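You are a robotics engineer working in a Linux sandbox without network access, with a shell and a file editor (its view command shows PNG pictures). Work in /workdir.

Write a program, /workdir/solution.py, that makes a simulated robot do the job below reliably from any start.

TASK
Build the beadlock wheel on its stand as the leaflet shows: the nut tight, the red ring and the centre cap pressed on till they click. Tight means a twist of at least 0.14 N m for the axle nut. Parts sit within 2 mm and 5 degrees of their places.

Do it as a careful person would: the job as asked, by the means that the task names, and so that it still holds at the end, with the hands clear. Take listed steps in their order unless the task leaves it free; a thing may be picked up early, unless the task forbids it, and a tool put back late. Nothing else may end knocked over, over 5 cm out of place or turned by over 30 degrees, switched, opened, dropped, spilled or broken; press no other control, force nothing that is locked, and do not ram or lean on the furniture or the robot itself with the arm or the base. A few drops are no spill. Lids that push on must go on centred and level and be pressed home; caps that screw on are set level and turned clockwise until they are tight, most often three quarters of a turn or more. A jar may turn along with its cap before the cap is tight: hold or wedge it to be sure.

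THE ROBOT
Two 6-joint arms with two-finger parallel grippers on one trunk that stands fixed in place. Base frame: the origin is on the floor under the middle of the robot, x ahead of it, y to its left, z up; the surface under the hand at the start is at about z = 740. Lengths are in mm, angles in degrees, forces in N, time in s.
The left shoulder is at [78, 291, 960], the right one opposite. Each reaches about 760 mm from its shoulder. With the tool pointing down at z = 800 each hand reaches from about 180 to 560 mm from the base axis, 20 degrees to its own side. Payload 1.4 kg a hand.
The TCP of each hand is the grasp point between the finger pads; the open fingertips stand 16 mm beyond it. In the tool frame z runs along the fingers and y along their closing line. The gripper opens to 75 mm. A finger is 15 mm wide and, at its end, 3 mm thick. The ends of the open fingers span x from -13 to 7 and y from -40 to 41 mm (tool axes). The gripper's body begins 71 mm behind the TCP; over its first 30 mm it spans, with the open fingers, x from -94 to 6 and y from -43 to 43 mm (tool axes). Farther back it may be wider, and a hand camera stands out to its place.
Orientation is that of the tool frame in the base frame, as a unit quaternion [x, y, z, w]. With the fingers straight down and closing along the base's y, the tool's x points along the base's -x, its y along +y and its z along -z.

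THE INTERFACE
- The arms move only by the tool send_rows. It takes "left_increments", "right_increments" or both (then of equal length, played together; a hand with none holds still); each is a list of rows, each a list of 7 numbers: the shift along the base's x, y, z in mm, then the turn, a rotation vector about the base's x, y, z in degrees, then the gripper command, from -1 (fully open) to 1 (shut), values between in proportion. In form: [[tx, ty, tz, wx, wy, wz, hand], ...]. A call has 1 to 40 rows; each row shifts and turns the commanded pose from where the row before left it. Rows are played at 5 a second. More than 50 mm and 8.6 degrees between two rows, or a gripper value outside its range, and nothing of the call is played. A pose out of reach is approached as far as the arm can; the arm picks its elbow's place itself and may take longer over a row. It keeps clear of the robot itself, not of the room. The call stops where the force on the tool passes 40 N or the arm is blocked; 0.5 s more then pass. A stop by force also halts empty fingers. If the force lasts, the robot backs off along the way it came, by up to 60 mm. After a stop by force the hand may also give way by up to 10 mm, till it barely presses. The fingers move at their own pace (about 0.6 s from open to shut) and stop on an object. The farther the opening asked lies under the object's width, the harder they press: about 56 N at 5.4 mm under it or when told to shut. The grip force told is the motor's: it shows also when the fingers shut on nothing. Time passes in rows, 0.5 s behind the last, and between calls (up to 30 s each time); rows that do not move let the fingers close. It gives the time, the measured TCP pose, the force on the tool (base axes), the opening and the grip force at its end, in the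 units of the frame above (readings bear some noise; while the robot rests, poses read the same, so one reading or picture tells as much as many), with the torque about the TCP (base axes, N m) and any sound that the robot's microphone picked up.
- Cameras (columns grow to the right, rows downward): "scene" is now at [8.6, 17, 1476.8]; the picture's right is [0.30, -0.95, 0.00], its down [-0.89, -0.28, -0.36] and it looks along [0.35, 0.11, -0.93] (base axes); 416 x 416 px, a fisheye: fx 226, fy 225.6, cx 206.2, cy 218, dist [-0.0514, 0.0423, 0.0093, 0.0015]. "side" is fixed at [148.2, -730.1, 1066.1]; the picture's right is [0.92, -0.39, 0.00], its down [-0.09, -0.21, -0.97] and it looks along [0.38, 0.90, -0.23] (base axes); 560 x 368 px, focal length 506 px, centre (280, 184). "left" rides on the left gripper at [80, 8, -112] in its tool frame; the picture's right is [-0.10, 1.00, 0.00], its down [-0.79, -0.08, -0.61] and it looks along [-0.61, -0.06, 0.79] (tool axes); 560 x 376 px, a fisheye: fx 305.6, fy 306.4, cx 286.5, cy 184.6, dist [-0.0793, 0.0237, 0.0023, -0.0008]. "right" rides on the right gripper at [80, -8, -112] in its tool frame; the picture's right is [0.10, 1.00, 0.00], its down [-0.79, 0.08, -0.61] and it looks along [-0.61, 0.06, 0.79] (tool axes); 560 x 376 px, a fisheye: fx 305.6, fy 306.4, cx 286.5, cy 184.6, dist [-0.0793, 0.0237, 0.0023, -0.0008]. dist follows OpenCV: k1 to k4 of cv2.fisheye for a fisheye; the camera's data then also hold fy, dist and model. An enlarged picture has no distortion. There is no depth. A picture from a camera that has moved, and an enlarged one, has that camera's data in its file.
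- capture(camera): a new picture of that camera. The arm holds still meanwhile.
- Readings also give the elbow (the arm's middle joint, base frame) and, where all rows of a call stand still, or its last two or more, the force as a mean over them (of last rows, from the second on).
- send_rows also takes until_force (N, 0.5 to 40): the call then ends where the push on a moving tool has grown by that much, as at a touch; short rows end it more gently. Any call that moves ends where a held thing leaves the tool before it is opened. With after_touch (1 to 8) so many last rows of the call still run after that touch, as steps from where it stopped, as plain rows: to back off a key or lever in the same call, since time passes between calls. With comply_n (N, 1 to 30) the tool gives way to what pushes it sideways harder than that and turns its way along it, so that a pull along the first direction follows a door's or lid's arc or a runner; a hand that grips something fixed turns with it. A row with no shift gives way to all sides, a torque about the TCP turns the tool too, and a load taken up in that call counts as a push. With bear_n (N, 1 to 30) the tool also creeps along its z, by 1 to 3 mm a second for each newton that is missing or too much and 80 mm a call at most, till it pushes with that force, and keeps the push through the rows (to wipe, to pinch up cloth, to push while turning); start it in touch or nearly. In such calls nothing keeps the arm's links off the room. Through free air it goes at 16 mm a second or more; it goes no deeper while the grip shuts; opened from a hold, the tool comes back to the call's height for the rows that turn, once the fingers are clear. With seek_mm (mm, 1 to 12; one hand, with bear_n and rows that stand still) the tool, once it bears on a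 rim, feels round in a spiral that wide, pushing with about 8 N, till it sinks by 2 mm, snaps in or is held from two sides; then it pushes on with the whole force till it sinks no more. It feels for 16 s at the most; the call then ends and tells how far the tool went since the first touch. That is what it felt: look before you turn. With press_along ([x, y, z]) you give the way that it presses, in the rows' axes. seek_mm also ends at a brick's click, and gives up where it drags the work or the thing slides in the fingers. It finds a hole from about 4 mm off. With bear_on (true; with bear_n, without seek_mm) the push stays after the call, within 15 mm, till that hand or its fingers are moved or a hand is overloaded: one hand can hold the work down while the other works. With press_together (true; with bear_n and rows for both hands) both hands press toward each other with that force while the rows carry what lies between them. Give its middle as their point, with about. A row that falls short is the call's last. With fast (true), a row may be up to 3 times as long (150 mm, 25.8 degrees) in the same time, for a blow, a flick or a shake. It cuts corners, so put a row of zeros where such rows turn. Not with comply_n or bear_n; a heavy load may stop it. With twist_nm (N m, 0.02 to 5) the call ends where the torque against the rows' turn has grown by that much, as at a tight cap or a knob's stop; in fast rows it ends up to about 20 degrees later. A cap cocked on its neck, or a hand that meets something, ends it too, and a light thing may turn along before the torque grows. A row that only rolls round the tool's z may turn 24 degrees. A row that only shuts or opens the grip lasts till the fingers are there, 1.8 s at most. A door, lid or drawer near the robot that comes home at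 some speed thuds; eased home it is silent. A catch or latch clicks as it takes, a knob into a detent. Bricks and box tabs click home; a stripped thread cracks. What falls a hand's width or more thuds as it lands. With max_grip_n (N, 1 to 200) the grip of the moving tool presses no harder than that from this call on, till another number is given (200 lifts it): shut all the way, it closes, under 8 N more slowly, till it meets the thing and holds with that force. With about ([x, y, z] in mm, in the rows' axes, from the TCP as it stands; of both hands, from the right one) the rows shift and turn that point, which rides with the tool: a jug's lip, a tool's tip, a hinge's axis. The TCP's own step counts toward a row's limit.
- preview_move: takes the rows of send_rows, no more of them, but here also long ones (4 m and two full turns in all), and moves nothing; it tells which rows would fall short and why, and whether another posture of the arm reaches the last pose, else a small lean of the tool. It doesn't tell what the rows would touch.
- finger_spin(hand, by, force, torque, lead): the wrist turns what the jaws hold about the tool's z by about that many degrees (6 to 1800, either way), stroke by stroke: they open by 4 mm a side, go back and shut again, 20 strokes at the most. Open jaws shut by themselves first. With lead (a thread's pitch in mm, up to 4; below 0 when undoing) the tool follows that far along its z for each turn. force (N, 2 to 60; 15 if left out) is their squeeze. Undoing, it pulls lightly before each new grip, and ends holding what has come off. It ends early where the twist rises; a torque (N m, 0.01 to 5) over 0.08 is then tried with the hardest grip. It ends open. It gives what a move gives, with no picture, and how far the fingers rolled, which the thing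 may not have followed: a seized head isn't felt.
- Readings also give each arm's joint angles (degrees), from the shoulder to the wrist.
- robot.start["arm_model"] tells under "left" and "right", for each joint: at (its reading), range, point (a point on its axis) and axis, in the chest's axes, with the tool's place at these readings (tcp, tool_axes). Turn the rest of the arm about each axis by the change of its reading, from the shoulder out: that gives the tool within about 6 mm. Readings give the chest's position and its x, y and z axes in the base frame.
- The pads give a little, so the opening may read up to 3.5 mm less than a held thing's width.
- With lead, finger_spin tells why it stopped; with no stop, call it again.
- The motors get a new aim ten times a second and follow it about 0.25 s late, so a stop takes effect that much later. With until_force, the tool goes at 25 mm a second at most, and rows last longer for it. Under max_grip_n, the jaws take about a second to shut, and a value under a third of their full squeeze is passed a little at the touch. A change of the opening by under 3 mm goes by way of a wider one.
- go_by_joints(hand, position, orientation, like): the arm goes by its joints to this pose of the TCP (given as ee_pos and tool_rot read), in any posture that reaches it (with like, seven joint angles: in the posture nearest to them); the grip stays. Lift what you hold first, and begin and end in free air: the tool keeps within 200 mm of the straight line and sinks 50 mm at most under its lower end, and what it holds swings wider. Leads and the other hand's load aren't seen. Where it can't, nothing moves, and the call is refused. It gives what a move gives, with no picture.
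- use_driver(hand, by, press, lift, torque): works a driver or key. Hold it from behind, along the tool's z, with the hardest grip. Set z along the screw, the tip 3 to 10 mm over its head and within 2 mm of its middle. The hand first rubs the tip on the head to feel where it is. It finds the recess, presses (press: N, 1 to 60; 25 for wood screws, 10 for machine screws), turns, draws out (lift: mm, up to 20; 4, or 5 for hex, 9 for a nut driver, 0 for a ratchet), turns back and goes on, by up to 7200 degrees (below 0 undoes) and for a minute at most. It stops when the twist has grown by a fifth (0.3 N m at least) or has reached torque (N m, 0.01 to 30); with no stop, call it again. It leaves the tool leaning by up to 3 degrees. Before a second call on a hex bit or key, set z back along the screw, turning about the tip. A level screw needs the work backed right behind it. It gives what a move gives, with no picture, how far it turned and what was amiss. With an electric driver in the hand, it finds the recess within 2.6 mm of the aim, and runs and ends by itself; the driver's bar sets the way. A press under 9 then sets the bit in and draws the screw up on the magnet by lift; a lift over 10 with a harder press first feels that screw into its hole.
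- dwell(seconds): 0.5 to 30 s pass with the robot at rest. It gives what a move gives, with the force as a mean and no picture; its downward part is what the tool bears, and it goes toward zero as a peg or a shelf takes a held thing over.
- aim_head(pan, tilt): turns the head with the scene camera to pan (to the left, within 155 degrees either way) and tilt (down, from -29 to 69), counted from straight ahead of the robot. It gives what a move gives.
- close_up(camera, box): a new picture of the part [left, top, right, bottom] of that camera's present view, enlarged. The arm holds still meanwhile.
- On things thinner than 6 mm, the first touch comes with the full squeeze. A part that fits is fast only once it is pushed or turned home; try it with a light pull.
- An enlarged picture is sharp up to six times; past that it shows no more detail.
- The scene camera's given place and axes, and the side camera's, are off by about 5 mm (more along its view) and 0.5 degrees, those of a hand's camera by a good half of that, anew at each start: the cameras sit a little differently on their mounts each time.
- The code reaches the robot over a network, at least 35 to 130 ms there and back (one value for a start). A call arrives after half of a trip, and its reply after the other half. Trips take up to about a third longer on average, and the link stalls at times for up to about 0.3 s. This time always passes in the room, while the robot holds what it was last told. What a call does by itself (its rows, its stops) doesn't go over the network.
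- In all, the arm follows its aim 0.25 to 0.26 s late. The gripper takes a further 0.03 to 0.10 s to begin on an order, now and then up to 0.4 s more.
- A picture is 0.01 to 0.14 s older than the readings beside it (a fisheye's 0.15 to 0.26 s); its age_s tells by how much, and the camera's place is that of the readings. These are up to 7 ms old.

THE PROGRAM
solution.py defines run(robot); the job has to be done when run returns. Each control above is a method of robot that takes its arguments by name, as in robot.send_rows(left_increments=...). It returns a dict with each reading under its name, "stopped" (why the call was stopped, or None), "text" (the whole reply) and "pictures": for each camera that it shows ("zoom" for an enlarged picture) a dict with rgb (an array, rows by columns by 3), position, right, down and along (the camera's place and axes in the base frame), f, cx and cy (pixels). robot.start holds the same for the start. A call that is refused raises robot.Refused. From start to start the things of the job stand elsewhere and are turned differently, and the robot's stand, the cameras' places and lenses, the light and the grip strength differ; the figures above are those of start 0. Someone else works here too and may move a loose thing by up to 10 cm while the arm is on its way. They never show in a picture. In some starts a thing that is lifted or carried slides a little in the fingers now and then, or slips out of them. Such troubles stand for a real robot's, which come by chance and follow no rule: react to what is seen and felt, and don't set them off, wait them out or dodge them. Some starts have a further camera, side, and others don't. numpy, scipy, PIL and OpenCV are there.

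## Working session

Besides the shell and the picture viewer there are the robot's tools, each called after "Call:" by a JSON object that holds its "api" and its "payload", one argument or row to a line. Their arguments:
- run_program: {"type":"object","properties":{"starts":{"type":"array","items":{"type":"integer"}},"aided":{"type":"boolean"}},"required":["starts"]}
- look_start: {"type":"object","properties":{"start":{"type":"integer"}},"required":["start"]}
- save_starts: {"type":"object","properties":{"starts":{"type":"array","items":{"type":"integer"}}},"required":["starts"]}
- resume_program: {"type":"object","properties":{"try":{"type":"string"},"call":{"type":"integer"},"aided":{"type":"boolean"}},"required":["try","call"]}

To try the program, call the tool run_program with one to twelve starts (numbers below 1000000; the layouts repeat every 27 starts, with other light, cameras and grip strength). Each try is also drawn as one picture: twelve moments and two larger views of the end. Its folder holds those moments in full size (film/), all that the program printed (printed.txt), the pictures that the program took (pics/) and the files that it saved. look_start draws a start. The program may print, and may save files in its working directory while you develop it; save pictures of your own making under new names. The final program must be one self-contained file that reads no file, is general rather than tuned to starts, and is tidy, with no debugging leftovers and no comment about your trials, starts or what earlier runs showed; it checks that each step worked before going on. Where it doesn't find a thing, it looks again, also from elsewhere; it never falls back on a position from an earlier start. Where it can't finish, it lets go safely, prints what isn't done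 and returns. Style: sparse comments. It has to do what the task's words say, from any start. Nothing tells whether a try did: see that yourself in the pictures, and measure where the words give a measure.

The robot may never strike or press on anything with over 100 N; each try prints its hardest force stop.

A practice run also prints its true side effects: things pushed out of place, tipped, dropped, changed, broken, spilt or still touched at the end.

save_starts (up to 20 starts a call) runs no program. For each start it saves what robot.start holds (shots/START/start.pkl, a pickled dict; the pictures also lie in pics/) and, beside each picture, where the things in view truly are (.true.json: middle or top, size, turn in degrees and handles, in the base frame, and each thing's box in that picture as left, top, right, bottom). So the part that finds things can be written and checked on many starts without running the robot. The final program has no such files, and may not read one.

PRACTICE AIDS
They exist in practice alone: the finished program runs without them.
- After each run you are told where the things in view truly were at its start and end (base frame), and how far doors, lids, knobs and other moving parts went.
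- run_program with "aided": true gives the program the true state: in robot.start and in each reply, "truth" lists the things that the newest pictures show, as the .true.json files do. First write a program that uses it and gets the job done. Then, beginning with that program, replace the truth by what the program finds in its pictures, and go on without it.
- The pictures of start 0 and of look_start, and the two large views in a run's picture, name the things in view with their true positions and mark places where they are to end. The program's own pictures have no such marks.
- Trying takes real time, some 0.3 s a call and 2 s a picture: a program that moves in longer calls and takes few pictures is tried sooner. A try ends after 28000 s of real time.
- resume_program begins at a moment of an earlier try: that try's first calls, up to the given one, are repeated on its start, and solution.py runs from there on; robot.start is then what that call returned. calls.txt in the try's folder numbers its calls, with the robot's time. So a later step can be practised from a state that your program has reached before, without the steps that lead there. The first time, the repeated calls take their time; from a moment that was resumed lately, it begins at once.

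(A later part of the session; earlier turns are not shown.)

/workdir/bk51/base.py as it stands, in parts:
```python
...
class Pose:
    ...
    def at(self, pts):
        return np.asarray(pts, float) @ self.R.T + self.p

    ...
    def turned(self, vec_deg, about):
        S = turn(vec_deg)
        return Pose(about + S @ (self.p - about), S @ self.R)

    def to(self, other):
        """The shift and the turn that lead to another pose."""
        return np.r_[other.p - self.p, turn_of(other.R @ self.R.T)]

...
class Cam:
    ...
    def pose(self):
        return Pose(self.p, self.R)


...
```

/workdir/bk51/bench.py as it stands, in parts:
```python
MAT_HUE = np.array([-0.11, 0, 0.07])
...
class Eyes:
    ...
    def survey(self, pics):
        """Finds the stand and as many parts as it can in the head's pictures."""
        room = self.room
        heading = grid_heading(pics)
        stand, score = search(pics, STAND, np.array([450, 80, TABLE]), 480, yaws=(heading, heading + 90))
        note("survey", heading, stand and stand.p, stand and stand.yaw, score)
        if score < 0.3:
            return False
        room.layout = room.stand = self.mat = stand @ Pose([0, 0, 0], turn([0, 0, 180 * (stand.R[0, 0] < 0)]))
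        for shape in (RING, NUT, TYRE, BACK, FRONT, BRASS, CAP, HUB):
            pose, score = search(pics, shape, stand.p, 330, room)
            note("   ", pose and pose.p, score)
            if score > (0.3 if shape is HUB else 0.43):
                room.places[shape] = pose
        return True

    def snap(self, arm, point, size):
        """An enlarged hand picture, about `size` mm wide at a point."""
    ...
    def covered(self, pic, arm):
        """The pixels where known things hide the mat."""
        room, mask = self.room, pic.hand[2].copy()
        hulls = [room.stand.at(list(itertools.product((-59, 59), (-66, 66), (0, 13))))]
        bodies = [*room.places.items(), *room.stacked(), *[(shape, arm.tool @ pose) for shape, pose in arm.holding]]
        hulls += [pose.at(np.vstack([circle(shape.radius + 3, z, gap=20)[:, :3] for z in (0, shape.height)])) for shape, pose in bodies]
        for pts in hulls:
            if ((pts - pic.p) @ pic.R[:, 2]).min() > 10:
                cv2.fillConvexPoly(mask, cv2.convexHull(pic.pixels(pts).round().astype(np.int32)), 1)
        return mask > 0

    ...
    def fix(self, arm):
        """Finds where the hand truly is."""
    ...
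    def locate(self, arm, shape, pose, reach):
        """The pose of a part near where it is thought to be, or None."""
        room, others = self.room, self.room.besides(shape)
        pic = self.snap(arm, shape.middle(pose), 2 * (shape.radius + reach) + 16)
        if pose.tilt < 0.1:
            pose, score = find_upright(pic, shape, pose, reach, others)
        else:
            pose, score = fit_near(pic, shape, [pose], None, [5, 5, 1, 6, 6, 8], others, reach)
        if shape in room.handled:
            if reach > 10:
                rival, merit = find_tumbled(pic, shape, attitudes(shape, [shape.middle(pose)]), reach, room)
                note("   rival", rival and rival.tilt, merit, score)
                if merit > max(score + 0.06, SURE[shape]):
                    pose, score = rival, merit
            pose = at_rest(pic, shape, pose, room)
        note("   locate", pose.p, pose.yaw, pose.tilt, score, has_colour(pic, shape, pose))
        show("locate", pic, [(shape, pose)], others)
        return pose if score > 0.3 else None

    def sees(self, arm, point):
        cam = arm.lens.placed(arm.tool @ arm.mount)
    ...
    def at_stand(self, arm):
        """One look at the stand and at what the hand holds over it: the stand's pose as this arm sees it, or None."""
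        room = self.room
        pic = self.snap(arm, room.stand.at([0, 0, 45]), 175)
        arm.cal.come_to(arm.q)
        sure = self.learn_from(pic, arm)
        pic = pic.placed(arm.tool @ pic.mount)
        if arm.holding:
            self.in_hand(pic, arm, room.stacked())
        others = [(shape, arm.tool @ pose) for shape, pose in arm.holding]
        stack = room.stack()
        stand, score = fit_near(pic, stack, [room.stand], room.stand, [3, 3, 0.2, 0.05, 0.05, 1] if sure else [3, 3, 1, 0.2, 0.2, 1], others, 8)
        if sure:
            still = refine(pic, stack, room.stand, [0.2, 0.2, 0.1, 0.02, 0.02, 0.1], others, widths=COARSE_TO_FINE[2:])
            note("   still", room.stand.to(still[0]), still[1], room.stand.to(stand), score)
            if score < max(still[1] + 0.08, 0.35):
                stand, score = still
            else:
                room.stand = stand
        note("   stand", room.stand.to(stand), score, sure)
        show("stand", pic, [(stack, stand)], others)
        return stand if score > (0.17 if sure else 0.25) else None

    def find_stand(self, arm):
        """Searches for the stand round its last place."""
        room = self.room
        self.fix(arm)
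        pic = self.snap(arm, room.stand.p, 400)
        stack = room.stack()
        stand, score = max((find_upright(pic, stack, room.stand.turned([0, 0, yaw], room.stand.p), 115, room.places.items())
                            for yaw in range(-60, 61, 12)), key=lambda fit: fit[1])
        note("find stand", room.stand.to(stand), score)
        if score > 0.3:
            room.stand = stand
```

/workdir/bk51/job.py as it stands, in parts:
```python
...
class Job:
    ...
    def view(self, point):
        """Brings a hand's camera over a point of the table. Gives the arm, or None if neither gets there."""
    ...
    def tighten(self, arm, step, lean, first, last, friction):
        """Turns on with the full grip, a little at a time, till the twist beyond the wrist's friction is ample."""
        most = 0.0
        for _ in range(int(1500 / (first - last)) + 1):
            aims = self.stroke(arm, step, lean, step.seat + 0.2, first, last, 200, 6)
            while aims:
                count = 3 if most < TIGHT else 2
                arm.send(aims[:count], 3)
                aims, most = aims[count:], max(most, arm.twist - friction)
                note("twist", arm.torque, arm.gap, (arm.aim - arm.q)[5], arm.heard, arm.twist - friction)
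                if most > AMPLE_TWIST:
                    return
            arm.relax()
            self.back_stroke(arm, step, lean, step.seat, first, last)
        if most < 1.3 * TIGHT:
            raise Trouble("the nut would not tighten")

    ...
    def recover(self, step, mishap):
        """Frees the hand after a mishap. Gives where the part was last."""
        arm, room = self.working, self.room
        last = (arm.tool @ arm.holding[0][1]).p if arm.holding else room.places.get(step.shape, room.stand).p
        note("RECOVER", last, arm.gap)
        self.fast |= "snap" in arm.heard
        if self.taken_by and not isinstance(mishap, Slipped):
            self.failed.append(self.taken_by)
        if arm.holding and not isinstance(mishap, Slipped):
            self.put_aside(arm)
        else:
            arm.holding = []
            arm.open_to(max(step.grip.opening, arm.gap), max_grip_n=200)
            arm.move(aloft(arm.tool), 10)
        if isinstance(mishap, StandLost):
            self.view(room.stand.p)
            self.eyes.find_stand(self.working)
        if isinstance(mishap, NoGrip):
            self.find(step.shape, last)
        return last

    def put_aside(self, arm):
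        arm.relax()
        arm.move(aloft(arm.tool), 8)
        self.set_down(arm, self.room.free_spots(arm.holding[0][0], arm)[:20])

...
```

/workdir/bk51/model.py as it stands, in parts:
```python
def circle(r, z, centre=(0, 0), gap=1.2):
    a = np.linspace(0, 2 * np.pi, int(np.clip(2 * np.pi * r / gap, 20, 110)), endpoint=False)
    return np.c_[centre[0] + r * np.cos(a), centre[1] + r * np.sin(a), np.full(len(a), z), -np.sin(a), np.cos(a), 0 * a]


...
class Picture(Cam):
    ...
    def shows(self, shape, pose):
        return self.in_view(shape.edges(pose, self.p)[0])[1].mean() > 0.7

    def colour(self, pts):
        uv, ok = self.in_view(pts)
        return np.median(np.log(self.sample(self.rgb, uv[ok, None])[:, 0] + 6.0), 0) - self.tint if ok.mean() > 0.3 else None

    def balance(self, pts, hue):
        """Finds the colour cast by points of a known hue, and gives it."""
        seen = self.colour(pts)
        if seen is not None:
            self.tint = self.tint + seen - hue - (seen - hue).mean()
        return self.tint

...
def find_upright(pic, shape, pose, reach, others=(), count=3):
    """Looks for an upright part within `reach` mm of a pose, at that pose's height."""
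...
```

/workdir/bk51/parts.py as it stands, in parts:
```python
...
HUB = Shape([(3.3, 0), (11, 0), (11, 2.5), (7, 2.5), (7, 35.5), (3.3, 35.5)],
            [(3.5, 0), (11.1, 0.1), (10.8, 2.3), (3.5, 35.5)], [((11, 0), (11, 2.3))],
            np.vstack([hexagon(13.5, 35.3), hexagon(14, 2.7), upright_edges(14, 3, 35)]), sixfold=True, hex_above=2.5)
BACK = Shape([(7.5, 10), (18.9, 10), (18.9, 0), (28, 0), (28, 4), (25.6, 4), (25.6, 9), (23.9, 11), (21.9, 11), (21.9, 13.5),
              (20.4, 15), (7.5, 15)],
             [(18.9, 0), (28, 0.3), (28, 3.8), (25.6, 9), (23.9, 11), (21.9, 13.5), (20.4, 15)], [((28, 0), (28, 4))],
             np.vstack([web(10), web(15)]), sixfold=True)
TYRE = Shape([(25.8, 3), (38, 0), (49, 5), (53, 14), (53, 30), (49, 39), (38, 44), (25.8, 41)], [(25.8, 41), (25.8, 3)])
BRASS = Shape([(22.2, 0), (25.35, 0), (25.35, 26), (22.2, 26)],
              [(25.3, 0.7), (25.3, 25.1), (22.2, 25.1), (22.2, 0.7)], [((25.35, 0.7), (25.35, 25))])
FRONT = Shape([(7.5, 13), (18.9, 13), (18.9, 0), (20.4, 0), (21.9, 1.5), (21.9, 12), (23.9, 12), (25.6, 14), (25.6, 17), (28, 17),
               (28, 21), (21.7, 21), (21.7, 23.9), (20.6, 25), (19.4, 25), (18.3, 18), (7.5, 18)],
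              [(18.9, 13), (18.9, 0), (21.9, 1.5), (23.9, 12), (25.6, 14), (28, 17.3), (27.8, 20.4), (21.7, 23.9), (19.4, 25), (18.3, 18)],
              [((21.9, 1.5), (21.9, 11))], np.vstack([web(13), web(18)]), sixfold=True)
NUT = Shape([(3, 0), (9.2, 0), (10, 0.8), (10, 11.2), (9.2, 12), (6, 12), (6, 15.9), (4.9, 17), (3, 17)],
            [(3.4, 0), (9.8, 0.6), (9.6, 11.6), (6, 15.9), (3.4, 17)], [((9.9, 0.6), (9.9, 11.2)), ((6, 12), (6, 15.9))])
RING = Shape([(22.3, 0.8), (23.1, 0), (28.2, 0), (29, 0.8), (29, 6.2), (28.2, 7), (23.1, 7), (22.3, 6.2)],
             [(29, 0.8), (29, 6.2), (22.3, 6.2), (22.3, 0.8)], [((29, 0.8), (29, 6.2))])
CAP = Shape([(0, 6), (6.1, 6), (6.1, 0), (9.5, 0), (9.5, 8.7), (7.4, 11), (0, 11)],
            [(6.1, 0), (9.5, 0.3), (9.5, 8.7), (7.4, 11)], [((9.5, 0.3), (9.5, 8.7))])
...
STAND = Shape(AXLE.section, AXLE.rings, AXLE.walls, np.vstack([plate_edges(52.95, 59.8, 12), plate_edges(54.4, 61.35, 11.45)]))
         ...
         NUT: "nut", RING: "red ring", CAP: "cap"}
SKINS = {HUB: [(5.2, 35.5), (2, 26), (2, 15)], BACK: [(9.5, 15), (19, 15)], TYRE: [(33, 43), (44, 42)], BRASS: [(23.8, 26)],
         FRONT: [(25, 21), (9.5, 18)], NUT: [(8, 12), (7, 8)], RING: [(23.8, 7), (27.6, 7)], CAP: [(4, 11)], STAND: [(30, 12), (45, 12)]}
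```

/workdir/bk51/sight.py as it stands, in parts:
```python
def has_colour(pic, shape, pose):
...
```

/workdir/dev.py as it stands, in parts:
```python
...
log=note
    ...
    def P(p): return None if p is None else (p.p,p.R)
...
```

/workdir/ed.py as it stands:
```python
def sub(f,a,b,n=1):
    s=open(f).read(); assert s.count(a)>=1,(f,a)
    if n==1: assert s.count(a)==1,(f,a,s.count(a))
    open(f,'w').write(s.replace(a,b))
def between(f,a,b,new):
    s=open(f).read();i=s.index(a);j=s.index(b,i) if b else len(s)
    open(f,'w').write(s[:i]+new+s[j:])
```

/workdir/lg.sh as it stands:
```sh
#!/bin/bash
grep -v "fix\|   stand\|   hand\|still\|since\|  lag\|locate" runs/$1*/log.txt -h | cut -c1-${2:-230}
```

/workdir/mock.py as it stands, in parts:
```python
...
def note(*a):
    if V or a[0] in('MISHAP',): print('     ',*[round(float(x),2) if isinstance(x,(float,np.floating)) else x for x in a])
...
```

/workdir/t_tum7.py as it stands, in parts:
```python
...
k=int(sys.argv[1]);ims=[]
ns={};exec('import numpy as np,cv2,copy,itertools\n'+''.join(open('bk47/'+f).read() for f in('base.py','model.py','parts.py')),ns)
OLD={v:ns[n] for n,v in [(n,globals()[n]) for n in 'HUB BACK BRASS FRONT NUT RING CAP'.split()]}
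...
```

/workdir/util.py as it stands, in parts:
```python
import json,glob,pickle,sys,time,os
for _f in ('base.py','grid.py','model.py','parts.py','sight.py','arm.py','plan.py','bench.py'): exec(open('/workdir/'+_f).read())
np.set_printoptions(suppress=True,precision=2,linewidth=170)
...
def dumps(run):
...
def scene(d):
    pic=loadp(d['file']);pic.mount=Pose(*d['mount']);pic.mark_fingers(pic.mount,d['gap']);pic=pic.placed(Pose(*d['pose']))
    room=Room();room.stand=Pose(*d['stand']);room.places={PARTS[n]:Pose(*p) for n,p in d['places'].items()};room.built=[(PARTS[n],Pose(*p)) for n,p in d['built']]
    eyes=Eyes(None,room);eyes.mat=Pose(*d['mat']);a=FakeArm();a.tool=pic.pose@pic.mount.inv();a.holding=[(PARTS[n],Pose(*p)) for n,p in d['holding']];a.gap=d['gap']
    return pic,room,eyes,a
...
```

View /workdir/v/a.png

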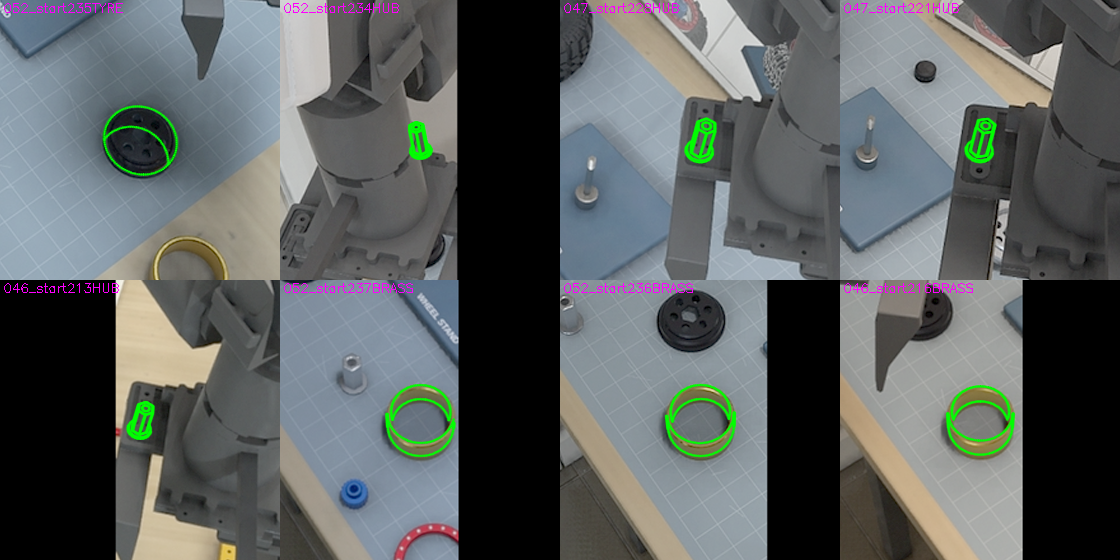

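```bash
cd /workdir && cat > t_hc.py <<'E'
from util import *
from multiprocessing import Pool
def feats(pic,shape,pose,skins):
    own = pic.colour(pose.at(np.vstack([circle(r, z, gap=6)[:, :3] for r, z in skins])))
    ground = pic.colour(pose.p + circle(max(shape.radius + 12, 32), 0, gap=6)[:, :3])
    return None if own is None or ground is None else (own[0]-own[1],own[2]-own[1],own.mean()-ground.mean())
def one(run):
    out={'T':[],'B0':[],'B1':[]}
    for d in dumps(run)[4:100:2]:
        if d['holding']: continue
        pic,room,eyes,a=scene(d)
        pic.balance(room.stand.at([(x, y, 0) for x in range(-120, 61, 10) for y in range(-120, 121, 10) if max(-x, abs(y)) > 75]),MAT_HUE)
        if TYRE in room.places and pic.shows(TYRE,room.places[TYRE]): out['T'].append(feats(pic,TYRE,room.places[TYRE],SKINS[TYRE]))
        if BRASS in room.places and pic.shows(BRASS,room.places[BRASS]):
            out['B0'].append(feats(pic,BRASS,room.places[BRASS],[(23.8,26)]));out['B1'].append(feats(pic,BRASS,room.places[BRASS],[(23.8,26),(23.8,19),(23.8,12)]))
    return out
with Pool(2) as P: R=P.map(one,[r[5:] for r in glob.glob('runs/052*')+glob.glob('runs/047*')])
for k in R[0]:
    v=np.array([x for r in R for x in r[k] if x]);print(k,len(v));print(np.percentile(v,[0,2,5,10,50,90,95,98,100],axis=0).T)
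E
OMP_NUM_THREADS=1 python3 t_hc.py; sed -n 1,200p base.py | grep -n "class Cam" -A45
```

```text
T 207
[[-0.26 -0.17 -0.12 -0.1  -0.04  0.    0.02  0.03  0.06]
 [-0.17 -0.07 -0.05 -0.    0.04  0.08  0.12  0.14  0.24]
 [-1.16 -1.13 -1.09 -1.05 -0.91 -0.17  0.01  0.15  0.6 ]]
B0 157
[[-0.13 -0.12 -0.04  0.02  0.18  0.25  0.26  0.27  0.32]
 [-1.14 -1.07 -1.04 -0.99 -0.79 -0.26 -0.03  0.07  0.08]
 [-0.82 -0.71 -0.65 -0.56 -0.19  0.16  0.27  0.3   0.32]]
B1 157
[[-0.12 -0.1  -0.03  0.02  0.14  0.22  0.23  0.25  0.31]
 [-1.01 -0.98 -0.96 -0.92 -0.8  -0.54 -0.28  0.03  0.07]
 [-0.7  -0.68 -0.65 -0.61 -0.38 -0.1   0.03  0.1   0.18]]
75:class Cam:
76-    def __init__(self, pic):
77-        self.rgb = pic.get("rgb")
78-        self.p = np.array(pic["position"], float)
79-        u, _, vt = np.linalg.svd(np.array([pic["right"], pic["down"], pic["along"]], float).T)
80-        self.R = u @ vt
81-        self.f = np.array([pic["f"], pic.get("fy", pic["f"])], float)
82-        self.c = np.array([pic["cx"], pic["cy"]], float)
83-        self.k = np.array(pic["dist"], float) if pic.get("model") == "fisheye" else None
84-
85-    def pixels(self, pts):
86-        v = (np.asarray(pts, float) - self.p) @ self.R
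87-        if self.k is None:
88-            return v[..., :2] / v[..., 2:] * self.f + self.c
89-        r = np.hypot(v[..., 0], v[..., 1]) + 1e-9
90-        t = np.arctan2(r, v[..., 2])
91-        t = t * (1 + sum(k * t ** (2 * i + 2) for i, k in enumerate(self.k)))
92-        return v[..., :2] * (t / r)[..., None] * self.f + self.c
93-
94-    def rays(self, uv):
95-        m = (np.asarray(uv, float) - self.c) / self.f
96-        if self.k is None:
97-            v = np.concatenate([m, np.ones_like(m[..., :1])], -1)
98-        else:
99-            ts = np.linspace(0, 1.4, 300)
100-            r = np.linalg.norm(m, axis=-1, keepdims=True) + 1e-9
101-            t = np.interp(r, ts * (1 + sum(k * ts ** (2 * i + 2) for i, k in enumerate(self.k))), ts)
102-            v = np.concatenate([m / r * np.sin(t), np.cos(t)], -1)
103-        return v / np.linalg.norm(v, axis=-1, keepdims=True) @ self.R.T
104-
105-    def on_plane(self, uv, z):
106-        d = self.rays(uv)
107-        return self.p + d * ((z - self.p[2]) / np.minimum(d[..., 2:], -1e-3))
108-
109-    def placed(self, pose):
110-        other = copy.copy(self)
111-        other.p, other.R = pose.p, pose.R
112-        return other
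113-
114-    @property
115-    def pose(self):
116-        return Pose(self.p, self.R)
117-
118-
119-class Kinematics:
120-    def __init__(self, model, chest):
```

```bash
cd /workdir && python3 - <<'E'
from ed import *
sub('parts.py',"BRASS: [(23.8, 26)],\n         FRONT: [(25, 21), (9.5, 18)], NUT: [(8, 12), (7, 8)], RING: [(23.8, 7), (27.6, 7)], CAP: [(4, 11)], STAND: [(30, 12), (45, 12)]}",
 "\n         BRASS: [(23.8, 26), (23.8, 19), (23.8, 12)], FRONT: [(25, 21), (9.5, 18)], NUT: [(8, 12), (7, 8)],\n         RING: [(23.8, 7), (27.6, 7)], CAP: [(4, 11)], STAND: [(30, 12), (45, 12)]}")
sub('parts.py',"(44, 42)], \n","(44, 42)],\n")
sub('bench.py',"(RING, NUT, TYRE, BACK, FRONT, BRASS, CAP, HUB)","(RING, NUT, BRASS, BACK, TYRE, FRONT, CAP, HUB)")
sub('bench.py',"""        return pose if score > 0.3 else None

    def sees""","""        return pose if score > (0.3 if has_colour(pic, shape, pose) else 0.4) else None

    def sees""")
E
OMP_NUM_THREADS=1 timeout 560 python3 t_sv.py '052*' '047*' '046*' '045*' | cut -d'{' -f1
```

```text
045_start200 [] 
045_start201 [] 
045_start202 [] 
045_start203 [] 
045_start204 ['RING none'] 
045_start205 [] 
045_start206 ['HUB WRONG', 'TYRE none'] 
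045_start207 [] 
045_start208 [] 
045_start209 [] 
045_start210 [] 
045_start211 [] 
046_start143 [] 
046_start179 ['TYRE none'] 
046_start212 [] 
046_start213 ['HUB WRONG'] 
046_start214 [] 
046_start215 [] 
046_start216 [] 
046_start217 [] 
046_start218 [] 
047_start219 [] 
047_start220 [] 
047_start221 ['HUB WRONG'] 
047_start222 [] 
047_start223 [] 
047_start224 [] 
047_start225 [] 
047_start226 [] 
047_start227 [] 
047_start228 ['HUB WRONG'] 
047_start229 [] 
047_start230 [] 
052_start231 [] 
052_start232 [] 
052_start233 [] 
052_start234 ['HUB WRONG'] 
052_start235 [] 
052_start236 [] 
052_start237 [] 
052_start238 [] 
052_start239 [] 
```

```bash
cd /workdir && for s in 143 220 232 238 239; do echo == $s; ./lg.sh 052_start$s 130 | awk '/=====/{st=$2} /MISHAP/{print "STEP",st; f=1} /=====/{if(f)exit} f' | grep -vE "rehearse|above|down \[.*\] \[|^ \[|stroke|twist|   grip|WEAK" | head -24; done; for d in runs/052_*; do echo $d snaps $(grep -c "HEARD.*snap" $d/log.txt) pulls $(grep -c "^pull" $d/log.txt) twist $(grep "^twist" $d/log.txt | tail -2 | awk '{print $NF}'); done
```

```text
== 143
STEP brass
MISHAP Slipped('a part slipped out of the right hand')
RECOVER [446.28 -21.25 782.36] 0.1
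fallen [446.28 -21.25 740.  ] [(array([443.45, -25.08, 753.87]), 180, 0.79)]
   close [444.94 -23.71 752.02] 0.96 0.65
plan 4.24 right [35.65 20.  ] 0.0
   rival 179.91 0.81 0.67
plan 4.21 right [35.62 20.  ] 0.0
gap 50.0 50.7 [-0.52  0.16 -0.55  0.16  0.26 -0.09] [0.4 0.3 0.1]
 try [-0.03 -0.37 53.41] 0.13 [0.7 1.4 1.1] 
lowered [-0.1  0.4  1.4]
on stack [[30.88]
placed [ 0.31 -0.03 30.88] 0.57 1.29 0.77
hub [ 0.29 -0.24 26.29] -35.91 0.62
== 220
STEP red
MISHAP Slipped('a part slipped out of the right hand')
RECOVER [ 527.36 -161.91  780.19] 0.0
fallen [ 527.36 -161.91  740.  ] [(array([ 535.58, -158.94,  739.1 ]), 178, 0.8)]
   close [ 534.2  -159.37  741.44] 0.8 0.79
plan 4.16 right [16.48 20.  ] 0.0
   rival 0.82 0.76 0.7
plan 4.15 right [16.49 20.  ] 0.0
gap 56.5 58 [ 0.28  0.34 -1.13  0.42  0.03  0.17] [-1.5 -0.8  0.9]
 try [ 0.12 -0.4  65.11] 0.37 [0.1 0.9 4. ] 
HEARD snap
press 4 [-2.4 -2.3  5.6] snap
on stack [[64.43]
placed [ 0.13  0.03 64.43] -0.02 0.24 0.67
== 232
STEP back
MISHAP Slipped('a part slipped out of the left hand')
RECOVER [520.02 285.19 780.03] 0.1
fallen [520.02 285.19 740.  ] [(array([532.07, 283.05, 747.01]), 0, 0.66)]
   close [531.65 283.21 747.86] 0.06 0.68
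plan 6.72 left [12.97 20.  ] 0.0
   rival 0.13 0.69 0.67
plan 6.73 left [12.93 20.  ] 0.0
gap 54.5 56 [ 0.88 -0.17 -1.75  0.07 -0.19 -0.34] [ 0.5 -0.2 -0.6]
 try [-0.28 -0.51 43.48] 0.09 [0.  0.3 1.8] 
lowered [ 0.5 -0.3  1.8]
pressed [-0.11 -0.54 17.21] 0.17 [-0.3  0.3  7.7]
on stack [[18.12]
placed [-0.29  0.02 18.12] 0.55 0.37 0.62
== 238
STEP front
MISHAP Slipped('a part slipped out of the right hand')
RECOVER [ 305.17 -282.75  782.94] 0.0
fallen [ 305.17 -282.75  740.  ] [(array([ 231.64, -228.93,  752.93]), 179, 0.75)]
   close [ 232.03 -228.9   753.03] 179.68 0.78
plan 58.15 left [-101.96   50.  ] 180.0
   rival 179.89 0.39 0.42
plan 58.14 left [-101.94   50.  ] 180.0
gap 54.6 56 [-2.02  0.56 -1.42  0.33 -0.13  0.27] [-0.5  2.   0. ]
set down [-3.06  0.29  3.24 -1.09  0.89 -0.06] 86.32 (np.float64(736.5333658231223), np.float64(792.6746620067374)) [-0.9  0.1  4.
fallen [414.63 120.58 740.  ] [(array([421.1 , 151.93, 749.5 ]), 1, 0.65)]
   close [419.75 152.44 751.95] 0.39 0.75
plan 6.8 left [-37.3  30. ] 0.0
   rival 0.14 0.68 0.67
plan 6.8 left [-37.32  30.  ] 0.0
gap 42.4 43.4 [ 0.19 -1.17 -0.84  0.04 -0.03  0.04] [-0.5 -0.4 -0.9]
 try [-0.92 -0.02 46.39] 0.49 [-2.3  2.6  1.1] 
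lowered [ 2.  -2.4  0.8]
pressed [ 0.13  0.1  43.34] 0.09 [-1.1  1.1  7.1]
on stack [[43.67]
placed [-0.31  0.13 43.67] -0.35 0.41 0.69
== 239
STEP front
MISHAP Slipped('a part slipped out of the left hand')
RECOVER [434.23 191.22 835.05] 0.0
fallen [434.23 191.22 740.  ] [(array([448.89, 169.77, 739.37]), 9, 0.48)]
   close [440.42 173.97 751.98] 0.3 0.73
plan 3.81 left [-18.32  20.  ] 0.0
   rival 0.25 0.7 0.69
plan 3.8 left [-18.34  20.  ] 0.0
gap 42.4 43.4 [-0.05 -0.5  -2.1   0.08  0.01 -0.19] [-0.2  0.4  0.4]
 try [ 0.27  0.41 45.88] 0.15 [-0.2 -0.2  2.1] 
lowered [ 2.8 -1.8  1.2]
pressed [ 0.5   0.13 42.99] 0.25 [-2.4  1.2  6.3]
on stack [[43.98]
placed [ 0.28 -0.01 43.98] -0.28 0.46 0.65
runs/052_start143 snaps 2 pulls 0 twist 0.2 0.27
runs/052_start220 snaps 2 pulls 0 twist 0.02 0.27
runs/052_start229 snaps 2 pulls 6 twist 0.23 0.29
runs/052_start231 snaps 2 pulls 0 twist 0.18 0.27
runs/052_start232 snaps 2 pulls 0 twist 0.19 0.34
runs/052_start233 snaps 2 pulls 0 twist 0.21 0.27
runs/052_start234 snaps 2 pulls 0 twist 0.2 0.25
runs/052_start235 snaps 0 pulls 0 twist
runs/052_start236 snaps 2 pulls 0 twist 0.21 0.29
runs/052_start237 snaps 2 pulls 0 twist 0.24 0.35
runs/052_start238 snaps 2 pulls 0 twist 0.23 0.31
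runs/052_start239 snaps 2 pulls 0 twist 0.19 0.33
```

```bash
cd /workdir && grep -E "^twist|  nut|sweep" runs/052_start220/log.txt | tail -14 | cut -c1-120; grep -E "^twist|  nut|sweep" runs/052_start231/log.txt | tail -8 | cut -c1-120; sed -n '424,584p' runs/052_start229/log.txt | grep -v "fix\|   stand\|   hand\|since\|  lag\|locate" | cut -c1-150
```

```text
  nut [-0.2   0.27 61.07] 0.44
twist [0.03 0.11 0.2 ] 17.7 1.44  0.12
twist [ 0.04 -0.06  0.21] 17.7 1.53  0.13
twist [0.03 0.03 0.27] 17.8 1.57  0.16
twist [ 0.01 -0.04  0.24] 10.4 1.68  0.16
twist [0.03 0.   0.13] 10.5 0.89  0.04
twist [0.04 0.02 0.04] 0.0 0.77  -0.02
twist [ 0.05 -0.05  0.05] 0.0 1.0  0.0
twist [ 0.   -0.02  0.08] 0.0 1.1  0.03
twist [-0.04 -0.03  0.03] 0.0 1.03  -0.0
twist [0.02 0.01 0.04] 0.0 1.32  0.03
twist [0.02 0.   0.03] 0.0 0.9  -0.01
twist [0.06 0.03 0.07] 0.0 1.05  0.02
twist [ 0.17 -0.28  0.33] 18.6 2.41  0.27
twist [0.17 0.   0.11] 18.8 1.14  0.06
twist [-0.02  0.01  0.17] 18.8 1.4  0.11
twist [-0.01 -0.08  0.21] 18.8 1.49  0.14
twist [-0.06  0.05  0.18] 18.8 1.69  0.14
twist [ 0.1  -0.26  0.18] 18.8 1.64  0.14
twist [0.09 0.06 0.22] 18.5 1.42  0.14
twist [0.   0.1  0.25] 18.5 1.79  0.18
twist [-0.03  0.14  0.3 ] 18.5 2.45  0.27
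===== red ring 0.0 ('sim 568 real 1050 cpu 83', {'aim_head': (2, 1), 'capture': (2, 3), 'close_up': (130, 212), 'send_rows': (246, 653)})
plan 3.18 right [69.2 10. ] 0.0
plan 2.67 right [71.66 10.  ] 0.0
above [ 0.3  -0.1   0.08 -0.35 -0.04 -0.14] 0.36
down [1.41 1.59 0.8  0.27 0.06 0.14] [0.3 0.2 4.4]
gap 56.7 58 [1.23 1.3  0.32 0.23 0.05 0.14] [ 0.1 -0.7 -0.1]
   grip [-0.12  0.58  0.    0.05  0.01  0.01] 0.67
   still [ 0.   -0.08 -0.01  0.   -0.   -0.  ] 0.06 [ 0.22  3.07 -0.07  0.01  0.   -0.19] 0.11
   still [ 0.04 -0.06  0.    0.    0.    0.  ] 0.06 [ 0.18  3.21 -0.01  0.01  0.   -0.14] 0.11
MISHAP StandLost('the stand is not where it was')
RECOVER [410.51 -35.39 831.17] 56.7
set down [ -1.82   1.91 -11.98   0.73   0.52   0.34] 0.89 (np.float64(751.5153596812531), np.float64(759.3928707678238)) [-1.8 -0.9  7.8]
find stand [-19.8   46.16  -0.    -0.     0.    -2.99] 0.5
plan 6.49 right [143.82  10.  ] 0.0
   rival 14.26 0.77 0.23
plan 6.82 right [143.88  20.  ] 14.26
above [ 0.98 -1.02  1.15 -0.44 -0.17 -0.12] 1.85
down [ 1.91  1.33  3.97  0.44 -0.42  0.13] [0.6 0.4 1.6]
gap 56.7 58 [ 1.85  1.07  3.7   0.37 -0.42  0.13] [ 0.   0.6 -0.8]
   grip [-0.47 -0.91  0.   -0.36 -0.16 -1.92] 0.74
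   still [ 0.15  0.05  0.03 -0.    0.    0.03] 0.47 [ 0.2   0.18 -0.03 -0.01  0.01  0.29] 0.47
   still [ 0.15  0.14  0.04 -0.    0.    0.03] 0.46 [ 0.56  0.64 -0.21  0.01 -0.01  0.21] 0.48
 rehearse [0.38 0.31 0.32] 0.97
   still [ 0.44  0.44  0.15 -0.    0.    0.01] 0.42 [ 1.13  0.68 -0.07 -0.   -0.01 -0.42] 0.46
 try [-0.2   0.63 64.56] 0.44 [1.3 0.9 6. ] 
press 4 [-1.4 -0.9  6.3] 
press 9 [-0.6 -1.1 11.5] 
press 14 [-1.7 -2.  16.9] 
press 19 [-1.1 -1.  23. ] 
pull 1.73 [-0.5 -0.1 -2.1]
pull 3.96 [ 0. -1. -3.]
pull 5.75 [-0.3 -0.2 -1.9]
press 10 [-0.9 -2.  13.2] 
press 17 [-1.4 -1.8 21.6] 
press 23 [-4.  -2.6 25.3] 
pull 3.08 [ 0.5  0.  -2.8]
pull 4.12 [ 0.  -0.6 -2.8]
pull 6.22 [ 0.  -0.6 -2.7]
   still [ 0.73  0.55  0.19 -0.    0.    0.02] 0.4 [ 1.21  0.81  0.07 -0.   -0.01 -0.07] 0.47
on stack [[65.58]
 [ 0.65]]
placed [-0.24  0.07 65.58] -0.01 0.17 0.65
   still [ 0.77  0.42 -0.07 -0.   -0.   -0.01] 0.48 [ 1.02  0.66 -0.18  0.01 -0.02  0.31] 0.54
   still [ 0.78  0.33 -0.05 -0.   -0.01 -0.05] 0.49 [ 1.09  0.44 -0.26 -0.02 -0.02 -0.07] 0.54
HEARD snap
   still [ 0.9   0.41 -0.05 -0.   -0.   -0.04] 0.58 [ 1.1   0.44 -0.19 -0.02 -0.02 -0.12] 0.61
on stack [[64.22]
 [ 0.76]]
placed [ 0.03  0.15 64.22] 0.13 0.24 0.76
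===== cap 0.0 ('sim 731 real 1329 cpu 112', {'aim_head': (2, 1), 'capture': (2, 3), 'close_up': (159, 257), 'send_rows': (321, 849)})
plan 3.1 left [-51.56  10.  ] 0.0
plan 3.09 left [-51.64  10.  ] 0.0
above [ 1.97 -0.6   1.64 -0.08 -0.38  0.36] 2.63
above [-0.02 -0.35  0.24 -0.07  0.11 -0.09] 0.43
down [ 0.98 -1.19  1.15 -0.14  0.06 -0.16] [1.3 0.6 2.7]
gap 17.7 19 [ 0.91 -1.13  0.71 -0.13  0.08 -0.07] [ 1.   0.2 -0.4]
   grip [ 0.19 -0.19  0.    0.16  0.47  0.05] 0.6
   still [ 0.92  0.4  -0.03 -0.   -0.   -0.05] 0.58 [ 1.1   0.45 -0.11 -0.02 -0.01 -0.1 ] 0.62
   still [ 0.86  0.31 -0.01 -0.   -0.   -0.05] 0.55 [ 1.14  0.57  0.02 -0.02 -0.02 -0.09] 0.63
 rehearse [-3.13 -0.24 -4.38] 1.36
   still [ 0.93  0.44 -0.04 -0.   -0.   -0.04] 0.58 [ 1.1   0.48 -0.12 -0.01 -0.02 -0.08] 0.61
 rehearse [3.13 0.07 4.1 ] 0.61
   still [ 0.94  0.45 -0.03 -0.   -0.   -0.05] 0.62 [ 1.12  0.48 -0.11 -0.01 -0.02 -0.12] 0.64
 rehearse [ 1.35 -0.17  1.01] 0.24
   still [ 0.91  0.44  0.01 -0.   -0.   -0.03] 0.61 [ 1.08  0.54  0.   -0.01 -0.02 -0.06] 0.63
 try [-0.42  0.45 74.14] 0.7 [0.2 0.9 3.5] 
press 4 [-1.6  1.   5.6] 
HEARD snap
press 9 [-1.9  1.9 12. ] snap
   still [ 0.96  0.41 -0.05 -0.   -0.   -0.04] 0.58 [ 1.16  0.5  -0.11 -0.01 -0.02 -0.1 ] 0.63
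on stack [[73.28]
 [ 0.68]]
placed [ 0.39  0.29 73.28] -0.21 0.89 0.68
===== ('sim 788 real 1406 cpu 122', {'aim_head': (2, 1), 'capture': (2, 3), 'close_up': (175, 275), 'send_rows': (347, 896)})
```

```bash
cd /workdir && python3 - <<'E'
from ed import *
sub('job.py',"            while aims:\n","            while aims and arm.gap > step.grip.width - 5:\n")
sub('job.py','''        if arm.holding and not isinstance(mishap, Slipped):
            self.put_aside(arm)
''','''        lost = isinstance(mishap, StandLost) and not self.eyes.find_stand(arm, 0.38)
        if arm.holding and not isinstance(mishap, Slipped):
            self.put_aside(arm)
''')
sub('job.py','''        if isinstance(mishap, StandLost):
            self.view(room.stand.p)
            self.eyes.find_stand(self.working)
''','''        if lost:
            self.view(room.stand.p)
            self.eyes.find_stand(self.working, 0.3)
''')
between('bench.py','    def find_stand(',None,'''    def find_stand(self, arm, least_score):
        """Searches for the stand round its last place. Tells whether it is found."""
        room = self.room
        self.fix(arm)
        pic = self.snap(arm, room.stand.p, 400)
        stack, others = room.stack(), [*room.places.items(), *arm.load]
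        stand, score = max((find_upright(pic, stack, room.stand.turned([0, 0, yaw], room.stand.p), 115, others)
                            for yaw in range(-60, 61, 12)), key=lambda fit: fit[1])
        note("find stand", room.stand.to(stand), score)
        if score > least_score:
            room.stand = stand
        return score > least_score
''')
sub('bench.py',"*[(shape, arm.tool @ pose) for shape, pose in arm.holding]]","*arm.load]")
sub('bench.py','''        others = [(shape, arm.tool @ pose) for shape, pose in arm.holding]
        stack = room.stack()
''','''        stack, others = room.stack(), arm.load
''')
sub('arm.py','''    @property
    def twist(self):''','''    @property
    def load(self):
        return [(shape, self.tool @ held) for shape, held in self.holding]

    @property
    def twist(self):''')
E
grep -n "find_stand\|locate" mock.py | cut -c1-200; python3 - <<'E'
import glob,re
for f in sorted(glob.glob('runs/0[45]*/log.txt')):
    if not re.match(r'runs/0(46|47|52)',f): continue
    g=[l.split(']')[1].split()[0] for l in open(f) if l.startswith('twist')]
    s=[l.split()[2] for l in open(f) if l.startswith('stroke')]
    t=[l.split()[-1] for l in open(f) if l.startswith('twist')]
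    sw=[l.strip()[6:] for l in open(f) if l.startswith('sweep')]
    if g: print(f[5:17],sw,'run gaps',min(map(float,s)),len(s),'tighten',min(map(float,g)),len(g),t[-5:])
E
```

```text
99:    def locate(e,arm,shape,pose,reach): P=e.robot.parts[shape];e.robot.pics+=1;return P if np.linalg.norm(P.p-pose.p)<reach+3 else None
046_start179 ['left 10 200.0'] run gaps 18.7 10 tighten 18.5 16 ['0.16', '0.14', '0.16', '0.19', '0.29']
046_start203 ['right 10 170.0'] run gaps 18.9 12 tighten 18.4 14 ['0.15', '0.14', '0.18', '0.22', '0.35']
046_start204 ['right 10 200.0'] run gaps 18.9 11 tighten 18.7 9 ['0.16', '0.18', '0.22', '0.22', '0.27']
046_start206 ['left 10 200.0'] run gaps 18.5 10 tighten 18.4 15 ['0.11', '0.14', '0.15', '0.22', '0.31']
046_start212 ['left 10 150.0'] run gaps 18.6 10 tighten 18.4 44 ['0.13', '0.2', '0.21', '0.21', '0.27']
046_start213 ['left 10 200.0'] run gaps 18.7 10 tighten 18.3 15 ['0.14', '0.17', '0.2', '0.21', '0.27']
046_start214 ['right 10 200.0'] run gaps 18.7 10 tighten 18.5 16 ['0.11', '0.16', '0.18', '0.16', '0.27']
046_start215 ['left 20 160.0'] run gaps 18.7 13 tighten 18.4 11 ['0.14', '0.2', '0.19', '0.22', '0.29']
046_start216 ['right 30 120.0'] run gaps 17.7 22 tighten 18.9 5 ['0.16', '0.17', '0.17', '0.19', '0.25']
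046_start217 ['right 10 200.0'] run gaps 18.7 10 tighten 18.4 16 ['0.17', '0.17', '0.15', '0.22', '0.29']
046_start218 ['left 10 200.0'] run gaps 18.7 10 tighten 18.6 15 ['0.14', '0.16', '0.19', '0.22', '0.25']
047_start219 ['left 10 200.0'] run gaps 18.8 10 tighten 18.3 15 ['0.13', '0.12', '0.15', '0.19', '0.27']
047_start221 ['left 30 100.0'] run gaps 18.8 23 tighten 18.4 5 ['0.11', '0.13', '0.17', '0.22', '0.31']
047_start222 ['left 10 200.0'] run gaps 18.8 10 tighten 18.4 15 ['0.13', '0.13', '0.22', '0.24', '0.34']
047_start223 ['left 10 200.0'] run gaps 18.7 10 tighten 18.1 15 ['0.13', '0.16', '0.2', '0.24', '0.33']
047_start224 ['right 20 120.0'] run gaps 18.4 19 tighten 18.4 5 ['0.14', '0.15', '0.16', '0.19', '0.28']
047_start225 ['left 20 150.0'] run gaps 18.8 10 tighten 18.4 45 ['0.06', '0.1', '0.16', '0.22', '0.25']
047_start226 ['left 10 200.0'] run gaps 18.8 10 tighten 18.0 16 ['0.14', '0.14', '0.18', '0.2', '0.31']
047_start227 ['right 10 200.0', 'right 10 200.0'] run gaps 18.9 5 tighten 18.3 77 ['0.1', '0.12', '0.17', '0.19', '0.29']
047_start228 ['left 30 120.0', 'left 30 120.0'] run gaps 18.6 17 tighten 18.4 14 ['0.09', '0.15', '0.15', '0.2', '0.25']
047_start230 ['right 10 160.0'] run gaps 18.7 13 tighten 18.4 11 ['0.12', '0.17', '0.19', '0.18', '0.24']
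052_start143 ['right 20 130.0'] run gaps 11.0 15 tighten 18.2 18 ['0.13', '0.17', '0.16', '0.2', '0.27']
052_start220 ['right 20 160.0'] run gaps 18.7 14 tighten 0.0 13 ['-0.0', '0.03', '-0.01', '0.02', '0.27']
052_start229 ['left 10 200.0'] run gaps 18.9 10 tighten 18.2 15 ['0.15', '0.16', '0.19', '0.23', '0.29']
052_start231 ['right 10 200.0'] run gaps 18.6 10 tighten 18.5 15 ['0.14', '0.14', '0.14', '0.18', '0.27']
052_start232 ['left 10 180.0'] run gaps 18.9 12 tighten 18.8 7 ['0.11', '0.16', '0.19', '0.19', '0.34']
052_start233 ['left 10 200.0'] run gaps 18.7 10 tighten 18.5 15 ['0.12', '0.15', '0.19', '0.21', '0.27']
052_start234 ['left 30 90.0'] run gaps 18.7 20 tighten 18.5 24 ['0.11', '0.14', '0.17', '0.2', '0.25']
052_start236 ['right 10 200.0'] run gaps 18.7 10 tighten 18.6 15 ['0.17', '0.18', '0.16', '0.21', '0.29']
052_start237 ['left 20 160.0'] run gaps 18.7 14 tighten 18.1 6 ['0.15', '0.16', '0.19', '0.24', '0.35']
052_start238 ['right 10 200.0'] run gaps 18.8 10 tighten 18.4 16 ['0.13', '0.15', '0.16', '0.23', '0.31']
052_start239 ['left 20 160.0'] run gaps 18.5 13 tighten 18.2 11 ['0.13', '0.19', '0.21', '0.19', '0.33']
```

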